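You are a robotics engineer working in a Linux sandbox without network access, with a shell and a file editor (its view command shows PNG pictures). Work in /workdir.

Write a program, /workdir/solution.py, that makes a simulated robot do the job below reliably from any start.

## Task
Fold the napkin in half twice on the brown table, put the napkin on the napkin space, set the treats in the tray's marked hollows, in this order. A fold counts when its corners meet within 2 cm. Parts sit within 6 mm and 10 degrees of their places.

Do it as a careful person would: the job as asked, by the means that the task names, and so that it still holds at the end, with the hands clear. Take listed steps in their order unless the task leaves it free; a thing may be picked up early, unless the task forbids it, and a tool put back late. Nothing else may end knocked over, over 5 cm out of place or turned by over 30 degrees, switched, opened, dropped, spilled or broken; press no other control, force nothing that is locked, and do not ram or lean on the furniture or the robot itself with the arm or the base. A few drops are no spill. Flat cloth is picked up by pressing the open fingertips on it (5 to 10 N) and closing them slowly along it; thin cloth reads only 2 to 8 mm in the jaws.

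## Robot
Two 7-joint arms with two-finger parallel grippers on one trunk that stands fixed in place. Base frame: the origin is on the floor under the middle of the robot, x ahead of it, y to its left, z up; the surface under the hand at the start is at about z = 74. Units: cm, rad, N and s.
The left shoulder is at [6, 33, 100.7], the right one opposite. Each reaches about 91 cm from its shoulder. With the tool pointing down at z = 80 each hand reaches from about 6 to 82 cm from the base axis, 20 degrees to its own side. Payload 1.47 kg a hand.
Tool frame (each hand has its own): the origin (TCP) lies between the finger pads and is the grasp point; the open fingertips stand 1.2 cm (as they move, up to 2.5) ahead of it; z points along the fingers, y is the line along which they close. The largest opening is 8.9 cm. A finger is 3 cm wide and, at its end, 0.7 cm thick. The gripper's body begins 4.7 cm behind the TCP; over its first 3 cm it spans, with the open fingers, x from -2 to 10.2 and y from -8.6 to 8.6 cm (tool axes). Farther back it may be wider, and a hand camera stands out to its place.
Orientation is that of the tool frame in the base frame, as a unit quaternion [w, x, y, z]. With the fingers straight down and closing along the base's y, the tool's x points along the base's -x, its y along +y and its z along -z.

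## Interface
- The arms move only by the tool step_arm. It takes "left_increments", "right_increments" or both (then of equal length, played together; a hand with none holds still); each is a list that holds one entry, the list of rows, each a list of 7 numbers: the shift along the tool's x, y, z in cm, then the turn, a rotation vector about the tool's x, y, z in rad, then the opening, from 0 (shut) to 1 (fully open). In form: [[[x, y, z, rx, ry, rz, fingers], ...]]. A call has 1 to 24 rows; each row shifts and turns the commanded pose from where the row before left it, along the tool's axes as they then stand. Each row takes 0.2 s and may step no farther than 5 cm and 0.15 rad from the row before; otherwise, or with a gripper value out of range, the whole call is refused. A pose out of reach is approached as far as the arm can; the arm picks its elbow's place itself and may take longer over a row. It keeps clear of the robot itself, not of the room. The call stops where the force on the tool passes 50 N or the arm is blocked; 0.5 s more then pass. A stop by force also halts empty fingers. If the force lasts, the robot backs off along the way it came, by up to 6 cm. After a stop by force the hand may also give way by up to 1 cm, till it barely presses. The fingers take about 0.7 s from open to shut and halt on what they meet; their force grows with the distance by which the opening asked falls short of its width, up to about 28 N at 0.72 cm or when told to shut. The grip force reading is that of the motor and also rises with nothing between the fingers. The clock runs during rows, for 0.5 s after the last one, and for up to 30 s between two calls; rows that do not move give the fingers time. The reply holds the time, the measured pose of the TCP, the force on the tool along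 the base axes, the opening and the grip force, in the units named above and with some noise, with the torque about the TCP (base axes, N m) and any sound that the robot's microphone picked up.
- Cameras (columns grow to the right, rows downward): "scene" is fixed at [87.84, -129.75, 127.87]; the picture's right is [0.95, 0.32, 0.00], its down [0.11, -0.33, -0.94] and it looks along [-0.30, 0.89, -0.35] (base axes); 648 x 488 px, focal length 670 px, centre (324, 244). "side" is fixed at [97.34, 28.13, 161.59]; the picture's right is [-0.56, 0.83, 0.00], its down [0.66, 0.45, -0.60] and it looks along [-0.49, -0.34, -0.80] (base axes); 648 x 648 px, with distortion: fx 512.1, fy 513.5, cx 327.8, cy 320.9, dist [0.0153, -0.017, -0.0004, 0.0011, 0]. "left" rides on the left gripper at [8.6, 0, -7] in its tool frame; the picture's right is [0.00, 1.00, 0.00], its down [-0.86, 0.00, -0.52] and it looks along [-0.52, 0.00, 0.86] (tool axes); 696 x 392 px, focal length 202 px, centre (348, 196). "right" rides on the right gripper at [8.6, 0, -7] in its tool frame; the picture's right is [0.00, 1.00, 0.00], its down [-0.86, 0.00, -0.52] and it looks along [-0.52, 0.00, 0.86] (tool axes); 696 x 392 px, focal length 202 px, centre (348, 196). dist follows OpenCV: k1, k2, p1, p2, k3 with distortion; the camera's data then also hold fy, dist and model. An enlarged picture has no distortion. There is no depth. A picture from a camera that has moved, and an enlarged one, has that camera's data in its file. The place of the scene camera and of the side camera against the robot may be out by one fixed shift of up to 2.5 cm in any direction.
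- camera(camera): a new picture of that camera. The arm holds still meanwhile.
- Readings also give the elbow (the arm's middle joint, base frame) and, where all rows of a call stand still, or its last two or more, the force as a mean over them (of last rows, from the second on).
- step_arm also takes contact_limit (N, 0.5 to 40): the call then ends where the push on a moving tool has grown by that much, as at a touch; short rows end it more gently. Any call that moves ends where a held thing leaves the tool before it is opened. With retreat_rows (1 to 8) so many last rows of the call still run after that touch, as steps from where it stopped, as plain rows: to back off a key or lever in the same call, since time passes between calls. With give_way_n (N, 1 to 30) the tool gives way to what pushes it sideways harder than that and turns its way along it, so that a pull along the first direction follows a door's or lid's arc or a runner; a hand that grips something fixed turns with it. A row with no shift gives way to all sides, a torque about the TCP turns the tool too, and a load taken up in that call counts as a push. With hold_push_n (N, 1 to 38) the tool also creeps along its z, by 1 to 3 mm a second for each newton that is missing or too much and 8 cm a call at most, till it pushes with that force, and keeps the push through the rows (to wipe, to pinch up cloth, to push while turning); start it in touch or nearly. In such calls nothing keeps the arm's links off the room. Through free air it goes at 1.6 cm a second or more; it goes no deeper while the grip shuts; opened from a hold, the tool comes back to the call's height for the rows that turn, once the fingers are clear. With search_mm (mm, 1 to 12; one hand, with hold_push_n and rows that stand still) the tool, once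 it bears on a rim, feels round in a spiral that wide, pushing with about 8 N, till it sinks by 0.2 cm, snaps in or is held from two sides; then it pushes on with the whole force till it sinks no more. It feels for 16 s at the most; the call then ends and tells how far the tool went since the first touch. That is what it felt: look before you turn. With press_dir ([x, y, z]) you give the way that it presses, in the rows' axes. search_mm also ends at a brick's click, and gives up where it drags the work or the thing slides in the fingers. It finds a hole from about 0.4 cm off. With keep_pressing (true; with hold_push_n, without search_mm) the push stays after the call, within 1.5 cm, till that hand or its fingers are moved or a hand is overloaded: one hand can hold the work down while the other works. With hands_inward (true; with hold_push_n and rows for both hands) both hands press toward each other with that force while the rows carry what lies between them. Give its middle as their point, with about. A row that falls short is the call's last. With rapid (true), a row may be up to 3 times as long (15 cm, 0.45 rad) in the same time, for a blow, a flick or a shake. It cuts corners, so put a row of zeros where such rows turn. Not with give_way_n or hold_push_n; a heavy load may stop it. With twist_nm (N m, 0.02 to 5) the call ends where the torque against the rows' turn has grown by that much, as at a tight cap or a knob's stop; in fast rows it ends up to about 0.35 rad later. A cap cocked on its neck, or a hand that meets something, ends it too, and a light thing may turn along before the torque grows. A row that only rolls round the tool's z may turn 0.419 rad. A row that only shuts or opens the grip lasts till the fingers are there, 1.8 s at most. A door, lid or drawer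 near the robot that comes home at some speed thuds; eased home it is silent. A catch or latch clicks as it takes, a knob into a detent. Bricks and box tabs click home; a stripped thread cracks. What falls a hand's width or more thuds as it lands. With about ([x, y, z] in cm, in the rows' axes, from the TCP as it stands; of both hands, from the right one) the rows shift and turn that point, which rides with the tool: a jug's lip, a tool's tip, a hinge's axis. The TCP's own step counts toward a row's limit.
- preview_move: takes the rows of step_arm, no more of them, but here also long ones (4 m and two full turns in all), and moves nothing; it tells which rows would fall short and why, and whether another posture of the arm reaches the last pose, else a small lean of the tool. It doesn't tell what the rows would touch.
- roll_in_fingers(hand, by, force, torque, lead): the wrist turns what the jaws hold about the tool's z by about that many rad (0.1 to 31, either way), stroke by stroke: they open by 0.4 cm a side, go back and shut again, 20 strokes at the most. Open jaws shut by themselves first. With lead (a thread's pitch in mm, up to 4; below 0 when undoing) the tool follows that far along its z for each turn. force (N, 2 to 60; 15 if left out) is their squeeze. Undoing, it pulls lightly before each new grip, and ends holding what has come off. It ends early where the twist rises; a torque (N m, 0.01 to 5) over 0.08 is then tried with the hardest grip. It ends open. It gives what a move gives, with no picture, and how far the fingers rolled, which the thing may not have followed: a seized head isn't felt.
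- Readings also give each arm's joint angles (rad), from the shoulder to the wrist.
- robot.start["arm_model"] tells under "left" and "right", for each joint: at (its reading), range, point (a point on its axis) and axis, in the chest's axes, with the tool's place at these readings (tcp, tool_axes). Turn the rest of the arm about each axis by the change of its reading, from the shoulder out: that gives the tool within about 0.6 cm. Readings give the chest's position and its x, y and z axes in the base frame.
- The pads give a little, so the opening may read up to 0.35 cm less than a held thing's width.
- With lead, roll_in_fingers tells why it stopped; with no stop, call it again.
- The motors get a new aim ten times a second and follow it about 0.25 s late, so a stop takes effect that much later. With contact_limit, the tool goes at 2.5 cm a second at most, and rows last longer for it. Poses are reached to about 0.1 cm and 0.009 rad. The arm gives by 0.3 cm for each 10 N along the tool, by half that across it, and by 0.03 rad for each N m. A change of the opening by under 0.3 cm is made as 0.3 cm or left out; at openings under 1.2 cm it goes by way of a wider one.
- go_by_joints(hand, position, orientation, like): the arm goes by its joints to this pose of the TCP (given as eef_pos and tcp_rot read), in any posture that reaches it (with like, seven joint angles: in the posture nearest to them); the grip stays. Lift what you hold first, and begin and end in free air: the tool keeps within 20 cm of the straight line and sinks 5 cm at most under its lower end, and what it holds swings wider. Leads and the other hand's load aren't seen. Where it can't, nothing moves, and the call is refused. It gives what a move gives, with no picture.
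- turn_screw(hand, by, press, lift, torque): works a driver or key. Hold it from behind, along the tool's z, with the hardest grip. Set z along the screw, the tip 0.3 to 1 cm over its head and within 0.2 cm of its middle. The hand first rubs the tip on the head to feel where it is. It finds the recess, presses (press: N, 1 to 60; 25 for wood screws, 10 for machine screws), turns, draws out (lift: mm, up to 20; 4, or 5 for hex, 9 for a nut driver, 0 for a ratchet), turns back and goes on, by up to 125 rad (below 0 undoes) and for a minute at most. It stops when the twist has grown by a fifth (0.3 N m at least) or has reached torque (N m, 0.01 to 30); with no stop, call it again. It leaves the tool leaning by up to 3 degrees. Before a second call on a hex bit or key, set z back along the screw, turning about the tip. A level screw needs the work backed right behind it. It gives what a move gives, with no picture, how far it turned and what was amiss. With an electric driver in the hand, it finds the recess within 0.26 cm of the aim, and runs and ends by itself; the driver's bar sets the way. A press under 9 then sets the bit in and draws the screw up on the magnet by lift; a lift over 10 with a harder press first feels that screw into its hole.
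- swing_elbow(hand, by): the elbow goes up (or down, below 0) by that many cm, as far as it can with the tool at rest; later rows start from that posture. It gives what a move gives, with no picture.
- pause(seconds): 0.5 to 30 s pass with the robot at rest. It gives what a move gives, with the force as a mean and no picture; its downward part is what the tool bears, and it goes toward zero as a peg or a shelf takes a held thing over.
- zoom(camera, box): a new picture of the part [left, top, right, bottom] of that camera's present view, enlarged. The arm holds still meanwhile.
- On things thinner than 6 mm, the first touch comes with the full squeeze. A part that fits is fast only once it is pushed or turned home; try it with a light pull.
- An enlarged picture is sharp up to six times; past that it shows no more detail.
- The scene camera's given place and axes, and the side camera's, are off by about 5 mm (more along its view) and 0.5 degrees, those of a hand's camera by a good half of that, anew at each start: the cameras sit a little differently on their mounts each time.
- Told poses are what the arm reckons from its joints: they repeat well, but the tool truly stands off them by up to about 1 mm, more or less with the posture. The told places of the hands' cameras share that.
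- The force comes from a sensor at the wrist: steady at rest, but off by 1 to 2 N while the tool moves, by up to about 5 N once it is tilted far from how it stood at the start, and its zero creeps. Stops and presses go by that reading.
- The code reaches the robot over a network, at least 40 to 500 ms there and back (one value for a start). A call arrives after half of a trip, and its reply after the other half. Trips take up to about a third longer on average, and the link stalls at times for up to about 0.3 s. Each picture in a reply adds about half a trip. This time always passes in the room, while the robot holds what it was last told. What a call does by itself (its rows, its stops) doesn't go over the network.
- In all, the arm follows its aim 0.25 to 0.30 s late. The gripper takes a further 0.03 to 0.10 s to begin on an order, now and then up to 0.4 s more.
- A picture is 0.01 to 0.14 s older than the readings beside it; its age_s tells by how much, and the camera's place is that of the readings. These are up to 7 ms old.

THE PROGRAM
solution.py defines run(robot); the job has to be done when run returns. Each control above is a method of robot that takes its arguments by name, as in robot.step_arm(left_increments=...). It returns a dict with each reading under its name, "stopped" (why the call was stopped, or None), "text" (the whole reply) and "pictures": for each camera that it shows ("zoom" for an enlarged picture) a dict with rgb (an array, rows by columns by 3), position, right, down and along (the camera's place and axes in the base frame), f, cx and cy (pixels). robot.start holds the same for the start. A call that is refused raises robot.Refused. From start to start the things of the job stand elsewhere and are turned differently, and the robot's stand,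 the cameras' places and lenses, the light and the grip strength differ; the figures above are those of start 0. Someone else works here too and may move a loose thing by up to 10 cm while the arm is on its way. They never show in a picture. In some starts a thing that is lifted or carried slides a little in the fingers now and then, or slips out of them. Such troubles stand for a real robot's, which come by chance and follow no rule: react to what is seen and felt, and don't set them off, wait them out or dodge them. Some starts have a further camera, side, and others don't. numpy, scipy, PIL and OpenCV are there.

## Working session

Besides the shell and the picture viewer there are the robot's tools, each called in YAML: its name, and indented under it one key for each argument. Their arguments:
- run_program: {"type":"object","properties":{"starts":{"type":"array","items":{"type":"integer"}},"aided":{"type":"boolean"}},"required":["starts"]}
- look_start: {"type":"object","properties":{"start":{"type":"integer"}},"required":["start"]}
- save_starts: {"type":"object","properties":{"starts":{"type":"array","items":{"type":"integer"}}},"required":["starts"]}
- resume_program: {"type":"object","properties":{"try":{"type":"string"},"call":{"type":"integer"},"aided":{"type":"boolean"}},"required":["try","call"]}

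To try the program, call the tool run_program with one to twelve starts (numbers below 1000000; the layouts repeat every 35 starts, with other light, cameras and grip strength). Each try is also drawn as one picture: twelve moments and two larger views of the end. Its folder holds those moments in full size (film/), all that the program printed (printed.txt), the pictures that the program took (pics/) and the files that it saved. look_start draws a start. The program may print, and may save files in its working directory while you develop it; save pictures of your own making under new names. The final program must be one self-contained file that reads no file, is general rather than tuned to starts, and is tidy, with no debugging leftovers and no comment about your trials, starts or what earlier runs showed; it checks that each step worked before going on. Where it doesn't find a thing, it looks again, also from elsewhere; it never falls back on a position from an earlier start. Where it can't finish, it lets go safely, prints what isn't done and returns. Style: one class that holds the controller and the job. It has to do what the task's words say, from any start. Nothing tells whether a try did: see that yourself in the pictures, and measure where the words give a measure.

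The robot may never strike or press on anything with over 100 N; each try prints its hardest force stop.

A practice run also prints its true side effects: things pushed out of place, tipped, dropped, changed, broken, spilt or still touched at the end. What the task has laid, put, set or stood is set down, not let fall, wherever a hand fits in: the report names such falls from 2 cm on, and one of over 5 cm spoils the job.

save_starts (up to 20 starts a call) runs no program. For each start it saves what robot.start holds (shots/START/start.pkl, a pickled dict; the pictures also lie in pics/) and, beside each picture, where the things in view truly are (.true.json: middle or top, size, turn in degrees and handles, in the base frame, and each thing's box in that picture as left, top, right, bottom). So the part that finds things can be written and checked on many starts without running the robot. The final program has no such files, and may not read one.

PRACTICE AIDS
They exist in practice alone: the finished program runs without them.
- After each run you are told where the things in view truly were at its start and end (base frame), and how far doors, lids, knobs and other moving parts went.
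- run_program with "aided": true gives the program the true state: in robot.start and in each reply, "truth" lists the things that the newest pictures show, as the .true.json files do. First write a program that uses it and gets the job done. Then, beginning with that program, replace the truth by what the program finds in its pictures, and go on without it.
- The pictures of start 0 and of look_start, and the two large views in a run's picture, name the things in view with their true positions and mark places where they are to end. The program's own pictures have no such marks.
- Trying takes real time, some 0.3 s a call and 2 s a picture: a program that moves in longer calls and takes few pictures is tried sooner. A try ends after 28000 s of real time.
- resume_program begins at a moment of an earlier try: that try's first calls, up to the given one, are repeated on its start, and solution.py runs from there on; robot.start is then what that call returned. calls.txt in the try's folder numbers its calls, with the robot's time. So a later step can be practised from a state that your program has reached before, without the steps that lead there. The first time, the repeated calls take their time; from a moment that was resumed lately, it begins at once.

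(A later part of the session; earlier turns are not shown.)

```bash
cd /workdir && cat src/a_head.py src/g_cloth.py
```

```text
"""Fold a napkin twice, lay it on its space in the tray, then set the treats in their hollows."""
import functools
import itertools
from collections import namedtuple

import cv2
import numpy as np
from scipy import ndimage, optimize
from scipy.spatial.transform import Rotation

HANDS = ('left', 'right')
UP = np.array([0., 0., 1.])
TABLE = 74.0
FULL_OPENING = 8.89
CAMERA_IN_TOOL = np.array([8.6, 0., -7.])
CLEAR_RAY = np.array([-0.24, 0., 0.97])  # middle of the view that the fingers leave free (tool axes)
REST_POSTURE = np.array([0., 0., 0., 2., 0., 1., 0.])
EASY_REACH = 83  # from a shoulder along the table
HANDY = np.array([42., 12.])  # where both hands work with ease
MOUNT_ERROR = np.array([0.25, 0.25, 0.3, 0.005, 0.005, 0.005])  # usual shift and turn of a hand camera

NAPKIN, PITCH, BAND = 32.0, 6.4, 1.8  # side, and spacing and width of its green bands


class Failed(Exception):
    """A step could not be done."""


def heading(degrees):
    return np.array([np.cos(np.radians(degrees)), np.sin(np.radians(degrees)), 0.])


def bearing(v):
    return np.degrees(np.arctan2(v[1], v[0]))


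def wrap(degrees, period=360.):
    return (degrees + period / 2) % period - period / 2


def tilt(direction):
    return np.degrees(np.arccos(np.clip(direction[2], -1, 1)))


def at(point, z):
    return np.array([point[0], point[1], z], float)


def apart(a, b):
    return np.hypot(a[0] - b[0], a[1] - b[1])


def turn(axis, degrees):
    return Rotation.from_rotvec(np.asarray(axis) * np.radians(degrees)).as_matrix()


def leaning(toward, degrees):
    """Rotation that tips the hand's body toward a bearing."""
    return turn(heading(toward + 90), degrees)


def pointing_down(camera_side):
    """Tool axes with the fingers straight down and the camera on the given bearing."""
    return np.stack([heading(camera_side), heading(camera_side - 90), -UP], axis=1)


def lean_of(axes):
    """Degrees by which a hand's body leans away from its camera's side."""
    return np.degrees(np.arctan2(axes[2, 0], -axes[2, 2]))


def tip_ahead(opening):
    """How far the fingertips stand ahead of the TCP."""
    return np.interp(opening, [0, 3, 4.5, 6, 7, 8, 8.9], [2.5, 2.47, 2.36, 2.15, 1.9, 1.6, 1.2])


def redness(rgb):
    return (rgb[..., 0] - rgb[..., 1]) / (rgb[..., 0] + rgb[..., 1] + 20)


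def plaid(along, across):
    """The napkin's redness at these distances from a crossing of its bands."""
    band = [np.clip(0.5 + 5 * (BAND / 2 - np.abs(wrap(d, PITCH))), 0, 1) for d in (along[:, None], across[None, :])]
    return (0.6 - np.maximum(*band)).astype(np.float32)


def best_match(image, template):
    """Correlation of the template's best fit and the (row, column) of its middle there."""
    scores = cv2.matchTemplate(np.nan_to_num(image, nan=0.15), template, cv2.TM_CCOEFF_NORMED)
    row, column = np.unravel_index(scores.argmax(), scores.shape)
    scores = np.pad(scores, 1, mode='reflect')
    lines = scores[row:row + 3, column + 1], scores[row + 1, column:column + 3]
    fraction = [0.5 * (a - c) / min(a - 2 * b + c, -1e-6) for a, b, c in lines]
    return scores.max(), np.array([row, column]) + fraction + (np.array(template.shape) - 1) / 2


def place_of(places, index):
    return places[0, 0] + index[0] * (places[1, 0] - places[0, 0]) + index[1] * (places[0, 1] - places[0, 0])


def brightness(rgb):
    return np.log(rgb[..., 1] + rgb[..., 2] + 40)


def yellowness(rgb):
    return 1.5 * np.log(rgb[..., 0] + rgb[..., 1] + 40)


def warmth(rgb):
    return np.log(np.maximum(rgb[..., 0] - rgb[..., 2], 0) + 40)


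def depth_of_colour(rgb):
    return 2 * np.log((rgb[..., 0] + 20) / (rgb[..., 1] + rgb[..., 2] + 40))


def ring(radius, sign=1, centre=(0, 0)):
    """Outline rows (x, y, nx, ny); the normals point inward for sign 1."""
    out = np.array([heading(a)[:2] for a in np.arange(0, 360, 10)])
    return np.c_[centre + radius * out, -sign * out]


def polygon(corners, sign=1):
    """Outline rows of a counter-clockwise polygon."""
    rows = []
    for a, b in zip(np.array(corners, float), np.roll(corners, -1, axis=0)):
        length = np.linalg.norm(b - a)
        normal = sign * np.array([a[1] - b[1], b[0] - a[0]]) / length
        count = int(np.ceil(length / 0.6))
        rows += [np.r_[a + (b - a) * (n + 0.5) / count, normal] for n in range(count)]
    return np.array(rows)


def rectangle(length, width, sign=1, centre=(0, 0)):
    return polygon(np.array([(-1, -1), (1, -1), (1, 1), (-1, 1)]) * [length / 2, width / 2] + centre, sign)


def mirrored(side):
    """Outline rows of a shape that is the same on both sides of its axis."""
    return polygon([(x, -y) for x, y in side] + side[::-1])


def placed(local, centre, angle):
    """Points given along and to the left of a bearing, in the base frame."""
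    local = np.asarray(local, float)
    return centre + local[..., :1] * heading(angle) + local[..., 1:2] * heading(angle + 90)


def outside(points, centre, angle, size):
    """How far points lie outside a rectangle; below zero within it."""
    local = (points - centre) @ np.c_[heading(angle), heading(angle + 90)]
    return (np.abs(local) - np.divide(size, 2)).max(-1)


# How the hands hold a crease.
#   half: half their spacing; splay: how far each leans outward; skew: how far the jaws are turned off the crease
#   back_to_back: whether their cameras face away from each other
#   length: cloth that hangs from the fingertips; tilt: their lean as it touches down
#   drag, tail: how far it is drawn along while and after it is lowered
Hold = namedtuple('Hold', 'half splay back_to_back skew length tilt drag tail', defaults=[0] * 5)
CARRYING = Hold(0, {'right': 0}, True)
SCOOP_LEAN = 40
BITE = np.array([4.8, 3.0])  # where the folded napkin is taken hold of
BULK = np.array([-0.7, 0.7])  # the folded napkin's middle, from that of its top layer's pattern
RUN_UP = 41.5, 56  # least and most distance from the tray's middle at which it is lined up

# How a fold is made.
#   size, result: the napkin before and after; offsets: of each pinch from its even place
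#   marks: the crossing by each pinch, and how far that may shift the pinch along the crease
#   opening, rate: from where and by how much a row the jaws close; least: what they read with all layers in them
#   direction, lean: how it is best laid down; behind: where its middle then lies from the fingertips
#   quarter: the turn from there to its new bearing
Fold = namedtuple('Fold', 'hold size result offsets marks opening rate least direction lean behind quarter')
OPEN, STRIP, SQUARE = (NAPKIN, NAPKIN), (NAPKIN, NAPKIN / 2), (NAPKIN / 2, NAPKIN / 2)
FIRST_FOLD = Fold(Hold(14.0, {'left': 0, 'right': 0}, False, skew=-8, length=13.7, tilt=15, drag=2.0, tail=0.7),
                  OPEN, STRIP, offsets={'left': (-0.08, 0), 'right': (-0.17, 0)},
                  marks={'left': (-12.8, 0.7), 'right': (12.8, 0.7)},
                  opening=4.6, rate=0.575, least=0.08, direction=110, lean=35, behind=5.3, quarter=90)
SECOND_FOLD = Fold(Hold(5.7, {'left': 12, 'right': 12}, True, skew=-3, length=12.0, tilt=25, drag=3.5, tail=3.0),
                   STRIP, SQUARE, offsets={'left': (-0.2, 0.3), 'right': (-0.2, -0.6)},
                   marks={'left': (-1.6, 0), 'right': (4.8, 0.7)},
                   opening=8.0, rate=0.42, least=0.18, direction=200, lean=26, behind=3.35, quarter=0)


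def on_crease(hold, middle, toward, lean=0., opening=None):
    """Waypoint with the shut fingertips on a crease that is to be laid down toward a bearing."""
    waypoint = {}
    for hand, splay in hold.splay.items():
        side = toward + (90 if hand == 'right' else -90)
        camera_side = hold.skew + (side if hold.back_to_back else toward - 90)
        axes = leaning(toward, lean) @ leaning(side, splay) @ pointing_down(camera_side)
        tip = middle + hold.half * heading(side) + 1.5 * np.sin(np.radians(splay)) * UP
        waypoint[hand] = tip - tip_ahead(0) * axes[:, 2], axes, opening
    return waypoint


def laying(hold, start, toward, end, direction, lean):
    """Two lists of (fingertips, bearing, lean): cloth is lifted and carried hanging, then laid flat up to end."""
    forward, run = heading(direction), hold.length + hold.drag
    touch = end - (run + hold.tail) * forward
    hanging = touch - 1.5 * forward + (hold.length + 2) * UP
    carried = [(at(start + share * (hanging - start), hanging[2]), toward + share * (direction - toward),
                hold.tilt * share ** 2) for share in np.linspace(0, 1, 9)] + [(hanging, direction, hold.tilt)]
    sinking = [(touch + run * (1 - (1 - share) ** 1.4) * forward + height * UP,
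                direction, np.interp(share, (0.3, 0.9), (hold.tilt, lean)))
               for share, height in np.linspace((0, hold.length - 0.3), (1, 1.5), 9)]
    return carried, sinking + [(end + z * UP, direction, lean) for z in (1.5, 1 + lean / 150)]


def leaving(tip, toward, lean):
    """(fingertips, bearing, lean, opening) by which a crease that has been laid down is let go."""
    steps = [(tip, toward, lean, opening) for opening in np.interp(range(4), (0, 2), (1.3, 4 - lean / 16))]
    return steps + [(tip + ahead * heading(toward) + rise * UP, toward, lean * (rise < 5), None)
                    for ahead, rise in ((2, 1.8), (2 + lean / 25, 3.7), (3 + lean / 25, 12))]


def lining_up(middle, angle, place, direction):
    """(middle, bearing) of the folded napkin as it is first turned and then slid."""
    return ([(middle, turned) for turned in np.linspace(angle, direction, 2 + int(abs(direction - angle) / 4))]
            + [(point, direction) for point in np.linspace(middle, place, 2 + int(apart(middle, place) / 3))[1:]])


def scooping(bite, toward, ahead, opening, rise=0.):
    """Waypoint with the lower fingertip just off the table, this far ahead of where it is to take hold."""
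    axes = on_crease(CARRYING, bite, toward, SCOOP_LEAN)['right'][1]
    lower = leaning(toward, SCOOP_LEAN) @ heading(toward)
    lip = at(bite + ahead * heading(toward), TABLE + 0.08 - 0.7 * lower[2] + rise)
    return {'right': (lip - lower * opening / 2 - axes[:, 2] * tip_ahead(opening), axes, opening)}


def drawing(start, toward, end, direction):
    """(fingertips, bearing, lean) by which scooped cloth is drawn low along the table and over the tray's rim."""
    length, steps = apart(start, end), []
    for rest in np.linspace(length - 0.3, 0, 16):
        height = np.interp(rest, (0, 2, 9, length - 9, length - 3), (2.3, 2.6, 3.5, 3.5, 1.5))
        steps.append((at(end + (start - end) * rest / length, TABLE + height),
                      direction + (toward - direction) * rest / length, np.interp(rest, (5, 13), (28, SCOOP_LEAN))))
    return steps + [(at(end, TABLE + 2), direction, 28)]


# outline, level: what is seen from above and how high it lies; bulge: how round it is there; turns: bearings to try
# tint: green's share between blue and red; squeeze: opening asked of the jaws; grip: height of the fingertips
Treat = namedtuple('Treat', 'outline level bulge turns features least tint width squeeze height grip hollow')
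CARROT = mirrored([(-5.93, 0.9), (-4.73, 1.26), (1.07, 1.15), (4.82, 0.85), (5.77, 0.28)])
BOTTLE = mirrored([(-5.35, 2.4), (1.0, 2.4), (3.3, 1.5), (4.4, 1.5)])
FALLEN = 'fallen milk'
PIE = np.r_[ring(2.13, -1), polygon([heading(36 * n)[:2] * (0.95 if n % 2 else 2.0) for n in range(10)])]
TREATS = {
    'carrot': Treat(CARROT, level=1.1, bulge=1.1, turns=range(0, 360, 6), features=[warmth], least=0.78,
                    tint=(0.2, 0.6), width=2.3, squeeze=1.5, height=2.5, grip=0.2, hollow=(4.43, 0.)),
    'pie': Treat(PIE, level=2.7, bulge=0, turns=range(0, 72, 9), features=[brightness], least=0.45,
                 tint=None, width=5.4, squeeze=4.9, height=2.9, grip=1.25, hollow=(9.62, -4.5)),
    'apple': Treat(ring(2.65), level=2.6, bulge=2.8, turns=[0], features=[redness, depth_of_colour], least=0.5,
                   tint=(-0.6, 0.18), width=5.5, squeeze=4.0, height=4.8, grip=1.3, hollow=(17.03, -4.5)),
    'orange': Treat(ring(2.8), level=2.2, bulge=2.2, turns=[0], features=[warmth, depth_of_colour, yellowness],
                    least=0.55, tint=(0.2, 0.8), width=5.5, squeeze=3.8, height=4.4, grip=1.25, hollow=(17.03, 6.2)),
    'milk': Treat(ring(1.62), level=10.2, bulge=0, turns=[0], features=[redness, depth_of_colour], least=0.6,
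                  tint=(-0.6, 0.18), width=4.8, squeeze=4.0, height=10.4, grip=4.0, hollow=(9.62, 6.2)),
    FALLEN: Treat(BOTTLE, level=2.4, bulge=2.0, turns=range(0, 360, 6), features=[brightness], least=0.7,
                  tint=None, width=4.8, squeeze=4.0, height=4.8, grip=0.4, hollow=(9.62, 6.2)),
}
WANTED, LONG = [name for name in TREATS if name != FALLEN], ('carrot', FALLEN)
STEMS = {'apple': 2.5, 'orange': 2.2}  # how far the dark stalk or calyx lies from the fruit's middle
ASKEW = 12  # degrees by which a stem may seem to lean
DIRECTIONS = np.array([np.sqrt(1 - z * z) * heading(137.508 * n) + z * UP
                       for n, z in enumerate(np.linspace(1, -1, 3000))])
TRAY_TOP, TRAY_FLOOR, TRAY_SIZE = TABLE + 1.8, TABLE + 0.8, (41.3, 23.0)
NAPKIN_SPACE, SPACE_SIDE = (-9.15, 0.), 20.85
TRAY_FRAME = np.r_[rectangle(*TRAY_SIZE), rectangle(SPACE_SIDE, SPACE_SIDE, -1, NAPKIN_SPACE),
                   rectangle(3.2, 14, -1, TREATS['carrot'].hollow)]
HOLLOWS = {name: ring(radius, -1, TREATS[name].hollow)
           for name, radius in (('pie', 2.6), ('apple', 2.4), ('orange', 2.4), ('milk', 2.55))}


def in_hand_boxes(opening):
    """The room that a hand takes, as (lowest, highest) corners in the tool's axes."""
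    return np.array([((-1.5, -opening / 2 - 1.0, -1), (1.5, opening / 2 + 1.0, 2.5)),
                     ((-2, -opening / 2 - 2.5, -4), (2, opening / 2 + 2.5, -1)),
                     ((-2, -8.6, -11), (2, 8.6, -4)),
                     ((2, -3, -13), (10.5, 3, -4.7)),
                     ((-4.5, -6.5, -26), (4.5, 6.5, -7.7))])


def surface(name, centre, angle):
    """Points on the sides and top of a treat whose outline lies at this place."""
    treat = TREATS[name]
    shape = treat.outline if name in LONG else ring(treat.width / 2)
    sections = [(1, treat.level), (0.6, treat.height)]
    if name == 'milk':
        sections = [(1, 2), (1, 4), (1, 6), (0.8, 8), (0.7, treat.height)]
    return np.concatenate([placed(size * shape[::2, :2], centre + (z - treat.level) * UP, angle)
                           for size, z in sections])


def holding(name, centre, floor, side, lean, roll=0.):
    """Pose of the hand round a treat that stands on a floor, with the camera on the given side."""
    treat = TREATS[name]
    axes = turn(heading(side), roll) @ leaning(side + 180, lean) @ pointing_down(side)
    lowest = np.abs(axes[2]) @ [1.3, treat.width / 2 + 0.5, tip_ahead(treat.width)]
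    contact = at(centre, floor + min(treat.level, treat.grip + 1.5))
    return contact + axes[:, 2] * (floor + treat.grip + lowest - contact[2]) / axes[2, 2], axes


def clearance(position, axes, opening, obstacles):
< truncated lines 305-322 >
...         return found
        raise Failed('I do not see the napkin lie flat with its corners together')

    def hindrance(self, waypoints, patches, things):
        """How badly these poses, and these patches (middle, bearing, size) of cloth, fit the arms and the things."""
        total = sum(max(0, 1.3 - outside(things, *patch).min(initial=99)) for patch in patches)
        for waypoint in waypoints:
            for hand, (position, axes, _) in waypoint.items():
                total += 2 * self.strain(hand, position, axes) + max(0, 2 - clearance(position, axes, 5, things))
        return total

    def plan_fold(self, fold, middle, toward):
        """The (end, direction, lean) that suits this fold and the step after it best."""
        hold, things, (low, high) = fold.hold, self.things(), self.bounds
        size = hold.length + hold.drag + hold.tail + 5, fold.size[1] + 1.5

        def plan(values):
            return at(values, TABLE), values[2], np.clip(values[3], 0, fold.lean)

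        def cost(values):
            end, direction, lean = plan(values)
            steps = sum(laying(hold, middle, toward, end, direction, lean), [])[::2]
            poses = [on_crease(hold, *step) for step in steps + leaving(*steps[-1])[-2:]]
            laid, bed = (end - distance * heading(direction) for distance in (fold.behind, size[0] / 2 - 3))
            rim = placed(rectangle(*size), bed, direction)
            if fold.result == STRIP:
                poses += [on_crease(SECOND_FOLD.hold, laid + z * UP, direction + 90) for z in (0, 14)]
            patches = [(tip, turned, (7, size[1])) for tip, turned, _ in steps[1:4]] + [(bed, direction, size)] * 4
            overhang = max(0, low[0] - rim[:, 0].min(), (rim[:, :2] - high).max())
            unusual = ((direction - fold.direction) / 20) ** 2 + ((values[3] - fold.lean) / 22) ** 2
            return self.hindrance(poses, patches, things) + 4 * overhang + unusual + apart(end, HANDY) / 30

        fits, spread = [], np.r_[np.zeros((1, 4)), np.diag([-6, 8, 12, -8])]
        for place, share in (HANDY, 1), (middle[:2], 0.4):
            first = np.array([*place, fold.direction, share * fold.lean])
            fits.append(optimize.minimize(cost, first, method='Nelder-Mead',
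                                          options=dict(initial_simplex=first + spread, xatol=0.3, fatol=0.03)))
        best = min(fits, key=lambda fit: fit.fun)
        self.note('plan', best.fun, best.x, best.nfev)
        return plan(best.x)

    def reaching(self, hold, *step):
        """Waypoint on a crease, with the right hand leant outward as far as its reach needs."""
        for more in range(0, 15, 2):
            waypoint = on_crease(hold._replace(splay=dict(hold.splay, right=hold.splay['right'] + more)), *step)
            if self.spare_reach('right', *waypoint['right'][:2]) > 0.9:
                break
        return waypoint

    def aim(self, fold):
        """Hover over the fold line and give each hand's pose on it as its own camera sees it, or None."""
        hold, (middle, toward, _) = fold.hold, self.napkin
        hover = self.reaching(hold._replace(half=max(hold.half, 11)), middle + 13 * UP, toward, 0, fold.opening)
        if not all([self.travel(hand, *hover[hand]) for hand in HANDS]):
            return None
        poses = {}
        for hand in HANDS:
            mark, leeway = placed((0, fold.marks[hand][0]), middle, toward), fold.marks[hand][1]
            view = self.shoot(hand, mark, 18)
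            whole = self.find_napkin(view, fold.size, middle, 11, [toward])
            seen = self.crossing(view, mark, toward, 2.2)
            self.note('mark', hand, None if seen is None else (seen, seen - mark))
            if seen is None or whole and abs((whole[0] - middle) @ heading(toward)) > 3:
                return None
            along, across = (seen - mark) @ np.c_[heading(toward), heading(toward + 90)]
            offset = np.add(fold.offsets[hand], (along, np.clip(across, -leeway, leeway)))
            poses[hand] = self.reaching(hold, placed(offset, middle, toward), toward)[hand]
        return poses

    def press(self, hands, openings, force=7):
        """Press the fingertips on the cloth while the jaws go through these openings, one a row."""
        self.opening.update(dict.fromkeys(hands, openings[-1]))
        for _ in range(6):
            rows = [[[0] * 6 + [width / FULL_OPENING] for width in openings[:24]]]
            reply = self.call('step_arm', hold_push_n=force, **{hand + '_increments': rows for hand in hands})
            openings = openings[openings < max(map(self.width, hands))] if reply['stopped'] else openings[24:]
            if not len(openings):
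                break

    def rise(self, hands, height):
        self.follow([{hand: (self.pose(hand)[0] + height * UP, self.pose(hand)[1], None) for hand in hands}])

    def pinch(self, fold, poses):
        """Press the open fingertips on the cloth and close them; if one hand misses, both smooth it and try again."""
        sunk = tip_ahead(0) - tip_ahead(fold.opening) - 0.9
        self.follow([{hand: (position + sunk * axes[:, 2] + z * UP, axes, fold.opening)
                      for hand, (position, axes, _) in poses.items()} for z in (5, 0)])
        closing = np.linspace(fold.opening, 0, round(fold.opening / fold.rate) + 1)
        for _ in range(4):
            self.press(HANDS, np.r_[[fold.opening] * 3, closing, 0, 0])
            self.note('pinch', [(hand, self.width(hand)) for hand in poses])
            if all(fold.least <= self.width(hand) < 1 for hand in HANDS):
                return
            self.press(HANDS, np.linspace(1.2, fold.opening, 16))
        raise Failed('I cannot get hold of the napkin')

    def lead(self, hold, steps):
        """Take held cloth through these steps, going on after a stop for as long as it stays in the jaws."""
        route = [self.reaching(hold, *step) for step in steps]
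        for _ in range(3):
            if self.follow(route, step=2.2) or min(self.width(hand) for hand in hold.splay) < 0.05:
                break
            here = self.pose('right')[0]
            route = route[np.argmin([np.linalg.norm(waypoint['right'][0] - here) for waypoint in route]):]

    def lay(self, hold, stages):
        for steps in stages:
            self.lead(hold, steps)
        self.follow([self.reaching(hold, *step) for step in leaving(*stages[-1][-1])])

    def slide(self, path, opening):
        """Press the open fingertips on the cloth and slide it along a path of (their middle, their bearing)."""
        height, routes = (tip_ahead(opening) + 0.5) * UP, []
        for hand, flip in itertools.product(HANDS, (90, -90)):
            poses = [(spot + height, pointing_down(line + flip)) for spot, line in path]
            cost = max(abs(wrap(bearing(axes[:, 0]) - self.outward(hand, position))) / 200
                       + max(0, 1 - clearance(position, axes, opening, self.obstacles()))
                       + self.strain(hand, position, axes) for position, axes in poses)
            routes.append((cost + 0.4 * (hand == 'left'), hand, poses))
        _, hand, poses = min(routes, key=lambda route: route[0])
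        self.note('slide', hand, _, path[0][0], path[-1][0] - path[0][0], path[-1][1] - path[0][1])
        if hand == 'left':
            self.park('right')
        if self.travel(hand, poses[0][0] + 5 * UP, poses[0][1], opening) and self.move(hand, *poses[0], step=1.5):
            route = [{hand: (*pose, None)} for pose in poses[:1] * 3 + poses + poses[-1:]]
            self.follow(route, step=0.8, hold_push_n=3.5)
        self.rise([hand], 5)
        if hand == 'left':
            self.park('left')

    def draw_nearer(self):
        """Pull the open napkin nearer by a corner, if the right hand cannot reach its middle line."""
        middle, toward, _ = self.napkin

        def lack(shift):
            position, axes, _ = on_crease(FIRST_FOLD.hold, middle + shift + 13 * UP, toward)['right']
            return 1 - self.spare_reach('right', position, axes)

        def cost(shift):
            overhang = self.bounds[0][0] - placed(rectangle(*OPEN), middle + shift, toward)[:, 0].min()
            crowding = self.hindrance([], [(middle + shift, toward, OPEN)], self.things())
            return max(0, lack(shift)) + 3 * crowding + max(0, overhang) / 4 + np.linalg.norm(shift) / 5

        if lack(0) > 2.5:
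            shifts = [length * heading(toward + aside) for length in range(2, 20) for aside in range(20, 71, 5)]
            shift = min(shifts, key=cost)
            corner = middle + 17 * heading(toward + 45)
            self.slide([(spot, bearing(shift) + 90) for spot in (corner, corner + shift)], 5)
            self.napkin = middle + shift, toward, OPEN
            self.see_napkin()

    def fold(self, fold):
        """Lift the napkin by its middle line, so that it hangs double, and lay it down again."""
        for _ in range(4):
            if fold.size == OPEN:
                self.make_way()
                self.draw_nearer()
            middle, toward = self.napkin[:2]
            end, direction, lean = self.plan_fold(fold, middle, toward)
            if poses := self.aim(fold):
                self.pinch(fold, poses)
                left, right = (position + tip_ahead(0) * axes[:, 2] for position, axes in map(self.pose, HANDS))
                hold = fold.hold._replace(half=apart(left, right) / 2)
                self.lay(hold, laying(hold, (left + right) / 2, toward, end, direction, lean))
                self.napkin = end - fold.behind * heading(direction), direction + fold.quarter, fold.result
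            self.park('left')
            self.see_napkin()
            if self.napkin[2] == fold.result:
                return
        raise Failed('I cannot see where to take hold of the napkin')

    def lane(self, start):
        """Place near start, and bearing, from which the folded napkin can be drawn straight over the tray's end."""
        way = bearing(self.tray[0] - start) % 360
        direction = way + wrap(self.tray[1] - way, 180)
        run_up = np.clip((self.tray[0] - start) @ heading(direction), *RUN_UP)
        return at(self.tray[0] - run_up * heading(direction), TABLE), direction

    def make_way(self):
        """Set aside the treats that stand where the folded napkin, or the hand that draws it, has to pass."""
        start, angle, size = self.napkin
        if size != SQUARE:
            start, angle = at(HANDY + (3, -2), TABLE), SECOND_FOLD.direction
        start = placed(BULK, start, angle)
        (place, direction), space = self.lane(start), at(placed(NAPKIN_SPACE, *self.tray), TABLE)
        patches = [(*step, SQUARE) for step in lining_up(start, angle, place, direction)[2:]]
        patches.append(((place + space) / 2, direction, (apart(place, space) + 16, 17)))
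        bite = placed(BITE - BULK, place, direction)
        poses = [scooping(bite, direction, ahead, 3, min(max(0, ahead - 4), 2))['right'][:2]
                 for ahead in np.arange(0, apart(place, space) + 4, 3)]

        def blocks(name):
            points = surface(name, *self.treats[name]) if name in self.treats else np.zeros((0, 3))
            return min([outside(points, *patch).min(initial=99) for patch in patches]
                       + [clearance(*pose, 3, points) for pose in poses]) < 1

        for attempt, name in itertools.product(range(4), WANTED):
            if blocks(name):
                self.locate(name)
            if blocks(name):
                self.fetch(name, attempt < 2, avoid=patches + [self.napkin, (at(HANDY, TABLE), 0, (32, 44))])
                self.locate(name)

    def shift_napkin(self, place, direction):
        """Slide the folded napkin to a place and bearing, with one fingertip holding its loose corners together."""
        middle, angle, _ = self.napkin
        steps = lining_up(placed(BULK, middle, angle), angle, place, direction)
        self.slide([(placed((-5.0, 1.2), *step), step[1] + 90) for step in steps], 8)
        self.napkin = placed(-BULK, place, direction), direction, SQUARE
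        self.see_napkin()

    def lies_at(self, place, direction, leeway):
        middle, angle, _ = self.napkin
        return apart(placed(BULK, middle, angle), place) < leeway and abs(angle - direction) < 9

    def scoop(self, bite, toward):
        """Slide one finger under the second crease and shut the other on it; True if all layers are in the jaws."""
        pose = functools.partial(scooping, bite, toward)
        if not self.travel('right', *pose(4.2, 4, 12)['right']):
            return False
        self.follow([pose(4.2, 4, rise) for rise in (4, 0)])
        self.follow([pose(0, opening) for opening in (*np.linspace(4, 0, 9), 0, 0)], step=0.7)
        self.note('scoop', self.width('right'))
        if self.width('right') > 0.175:
            return True
        self.follow([pose(0, opening) for opening in (1, 2, 3)] + [pose(5.2, 3, rise) for rise in (0.5, 10)], step=2)
        return False

    def nip(self, bite, toward):
        """Gather a second crease that lies too flat to be scooped, from above; True if all layers are in the jaws."""
        position, axes, _ = on_crease(CARRYING, bite + 0.6 * heading(toward) + 1.2 * UP, toward)['right']
        if self.travel('right', position + 4 * UP, axes, 6) and self.move('right', position, step=1.5):
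            self.press(['right'], np.r_[6, 6, 6, np.linspace(6, 0, 13), 0])
            self.note('scoop', self.width('right'), 'nip')
            if self.width('right') > 0.175:
                return True
            self.set_opening('right', np.linspace(1.2, 4, 5))
        self.rise(['right'], 6)
        return False

    def move_napkin(self):
        """Line the folded napkin up before the tray, draw it onto its space and set it square there."""
        grips = itertools.cycle((self.scoop, self.nip))
        for _ in range(7):
            self.view_tray()
            self.make_way()
            place, direction = self.lane(self.napkin[0])
            if not self.lies_at(place, direction, 2.5):
                self.shift_napkin(place, direction)
            bite, toward = placed(BITE, *self.napkin[:2]), self.napkin[1]
            if self.lies_at(place, direction, 2.5) and next(grips)(bite, toward):
                break
            self.see_napkin()
        else:
            raise Failed('I cannot get hold of the folded napkin')
        space = at(placed(NAPKIN_SPACE, *self.tray), TRAY_FLOOR + 0.2)
        self.lay(CARRYING, [drawing(bite, toward, placed(BITE - BULK, space, direction), direction)])
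        self.napkin = placed(-BULK, space, direction), direction, SQUARE
        self.see_napkin()
        for _ in range(3):
            self.shift_napkin(space, direction)
            if self.lies_at(space, direction, 0.4):
                break
        if not self.lies_at(space, direction, 2):
            raise Failed('The napkin does not lie on its space')
```

```bash
cd /workdir && cat rl.py; python rl.py 071 2>&1 | grep -E "start|pinched|base|tray" | head -40; cat exp/quick.py
```

```text
import sys,glob,re,numpy as np
from ms import modes
for r in sorted(glob.glob(f'runs/{sys.argv[1]}*')):
    t=open(r+'/log.txt').read(); print(r[5:],re.findall(r' VAR (.*)',t)[0],re.findall(r'pinch \(\(left ([\d.]+)\) \(right ([\d.]+)\)\)',t)[-1])
    for tag,g,al,ac,z in re.findall(r'OFF (\S+) gap ([\d.]+) along \[(.*?)\] across \[(.*?)\] z \[(.*?)\]',t):
        al,ac,z=(np.array(x.split(),float) for x in(al,ac,z))
        if tag=='pinched': al=-np.abs(al)
        if tag=='hang': al=z
        print('  %-8s'%tag,modes(al,ac),'mean %.1f %.1f'%(al.mean(),ac.mean()),z if z.max()>.6 and tag!='hang' else '')
071_start4200 P ('0.23', '0.20')
  pinched  [-0.26 -1.00 -1.54 -0.02 -0.71 -0.76] mean -11.2 8.5 
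  base     [-0.39 -0.91 -1.01  0.25 -0.72 -0.69] mean -11.2 8.3 
  tray     [ 0.45 -1.93  0.21  0.73 -1.04 -0.08] mean -6.9 8.8 [ 0.90  0.90  0.80  1.10]
071_start4235 S ('0.29', '0.19')
  pinched  [ 0.39  0.35 -0.97  0.64  0.09 -0.56] mean -11.7 8.1 
  base     [-0.44  0.18 -1.34  0.38 -0.08 -0.99] mean -11.3 8.2 
  tray     [ 0.00  0.21 -0.87  0.65 -0.09 -0.46] mean -7.5 8.3 [ 0.80  0.80  0.80  0.90]
071_start4274 P ('0.24', '0.19')
  pinched  [-1.08  0.12 -0.53 -1.27 -0.89  0.03] mean -12.2 7.4 [ 0.80  0.00  0.30  0.90]
  base     [-0.70 -0.26 -0.73 -0.02 -0.97 -0.26] mean -12.0 7.2 
  tray     [-0.25 -0.30 -0.40 -0.10 -0.80 -0.40] mean -7.6 8.1 [ 1.00  0.90  0.80  0.80]
071_start4309 S ('0.29', '0.24')
  pinched  [ 0.48 -0.35 -0.19  0.09 -0.41  0.25] mean -11.6 8.1 
  base     [-0.06 -0.86 -0.24  0.13 -0.85  0.20] mean -11.3 8.1 
  tray     [-0.05 -0.60  0.30  0.60 -0.20  0.60] mean -7.5 8.2 [ 0.80  0.80  0.80  0.90]
071_start4345 P ('0.21', '0.21')
  pinched  [-0.65 -0.56 -0.82  0.46 -0.64 -0.64] mean -12.1 8.2 
  base     [-0.52 -0.06 -1.13  1.16 -0.19 -0.59] mean -11.8 7.9 
  tray     [-0.35  0.20 -1.10  1.35  0.50 -0.60] mean -6.5 8.0 [ 0.80  0.80  0.80  0.90]
071_start4380 S ('0.25', '0.25')
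  pinched  [-0.73 -0.28 -0.83  0.44 -0.55 -0.37] mean -12.1 8.0 
  base     [-0.84 -1.11 -1.33  1.03 -0.92 -0.95] mean -12.1 7.5 
  tray     [-0.70 -0.80 -1.00  1.65 -0.50 -0.80] mean -7.7 7.9 [ 0.80  0.80  0.80  0.80]
071_start4417 P ('0.22', '0.37')
  pinched  [-0.55 -0.35 -2.13 -0.01 -0.07 -0.36] mean -11.5 8.1 
  base     [-0.24 -0.23 -0.63  0.78 -0.02  0.02] mean -11.7 7.4 
  tray     [-0.32 -0.60 -0.90  0.56 -0.07  0.04] mean -7.6 8.2 [ 0.90  0.80  0.80  1.00]
071_start4452 S ('0.23', '0.23')
  pinched  [-0.14 -0.22 -0.50 -0.17 -0.02 -0.10] mean -11.7 7.9 
  base     [-0.32 -0.09 -0.66  0.02  0.89 -0.60] mean -11.9 7.1 
  tray     [-0.12 -0.45 -0.64  0.51  1.03 -0.57] mean -7.5 8.0 [ 0.80  0.80  0.80  0.90]
071_start4513 P ('0.25', '0.20')
  pinched  [ 0.34 -0.53 -0.67 -0.19 -0.67 -0.22] mean -11.8 7.8 
  base     [-0.18 -0.53 -0.71  0.38 -0.55 -0.48] mean -11.4 7.7 
  tray     [-0.70 -0.60 -0.40  0.10 -0.40  0.20] mean -7.4 8.4 [ 0.90  0.90  0.80  0.90]
071_start4548 S ('0.32', '0.23')
  pinched  [-0.54 -1.03 -0.38 -0.74 -0.62 -0.12] mean -12.2 7.5 
  base     [-0.90 -0.87 -0.83 -0.40 -0.31 -0.76] mean -12.0 7.7 
  tray     [-0.60 -1.50 -0.50  0.60 -0.50  0.10] mean -7.8 7.6 [ 0.90  0.90  0.80  1.00]
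class Dev(Dev):
    """cloth steps on the truth, for experiments"""
    shift1={'left':0,'right':0}; shift2={'left':(0,0),'right':(0,0)}
    def setup(s):
        TreatTrayJob.park(s,'left'); TreatTrayJob.park(s,'right')
        T=s.T; tr=T['tray']; s.tray=(at(tr['centre'],TRAY_TOP),tr['yaw'])
        for k in WANTED:
            if k in T: s.treats[k]=(at(T[k]['centre'],TABLE+TREATS[k].level),T[k]['yaw'])
        c=np.array(T['napkin']['own_corners']); a=180+wrap(bearing(c[3]+c[2]-c[0]-c[1]),90); s.napkin=(at(c.mean(0),TABLE),a,OPEN)
        th=np.r_[placed(rectangle(*OPEN),*s.napkin[:2]),s.things()]; s.bounds=th[:,:2].min(0),th[:,:2].max(0)
    def corners(s,c=None):
        s.snapshot('',s.napkin[0] if c is None else c,18); return np.array(s.T['napkin']['own_corners'])
    def view_tray(s): pass
    def see_napkin(s):
        m,a,size=s.napkin; c=s.corners()
        if size==STRIP: a+=wrap(bearing(c[2]-c[3])-a); m=at(placed((.1,-7.85),(c[2]+c[3])/2,a),m[2])
        if size==SQUARE: m=at(placed((1,-.65),np.array(s.T['napkin']['centre']),a),m[2])
        s.napkin=m,a,size; snap=s.snapshot; s.snapshot=lambda *a:0
        s.cloth({OPEN:'open',STRIP:'strip',SQUARE:'square' if m[2]<74.5 else 'tray'}[size]); s.snapshot=snap
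        return m,a
    def park(s,h):
        if s.napkin[2]==SQUARE: super().park(h)
    def aim(s,fold):
        hold,(middle,toward,_)=fold.hold,s.napkin
        hover=s.reaching(hold._replace(half=max(hold.half,11)),middle+13*UP,toward,0,fold.opening)
        if fold.size==STRIP:
            s.follow([{h:(s.pose(h)[0]+6*UP+(8 if h=='left' else -8)*heading(90),s.pose(h)[1],None) for h in HANDS}])
        for h in HANDS: s.travel(h,*hover[h])
        return {h:s.reaching(hold,placed(np.add(fold.offsets[h],s.shift2[h] if fold.size==STRIP else (s.shift1[h],0)),middle,toward),toward)[h] for h in HANDS}
    def offs(s,tag,tip,a):
        c=s.corners(tip-6*heading(a)); k=(c-at(tip,74))@np.c_[heading(a),heading(a+90),UP]
        s.note('OFF',tag,'gap',max(np.linalg.norm(p-q) for p in c for q in c),'along',k[:,0].round(1),'across',k[:,1].round(1),'z',k[:,2].round(1))
```

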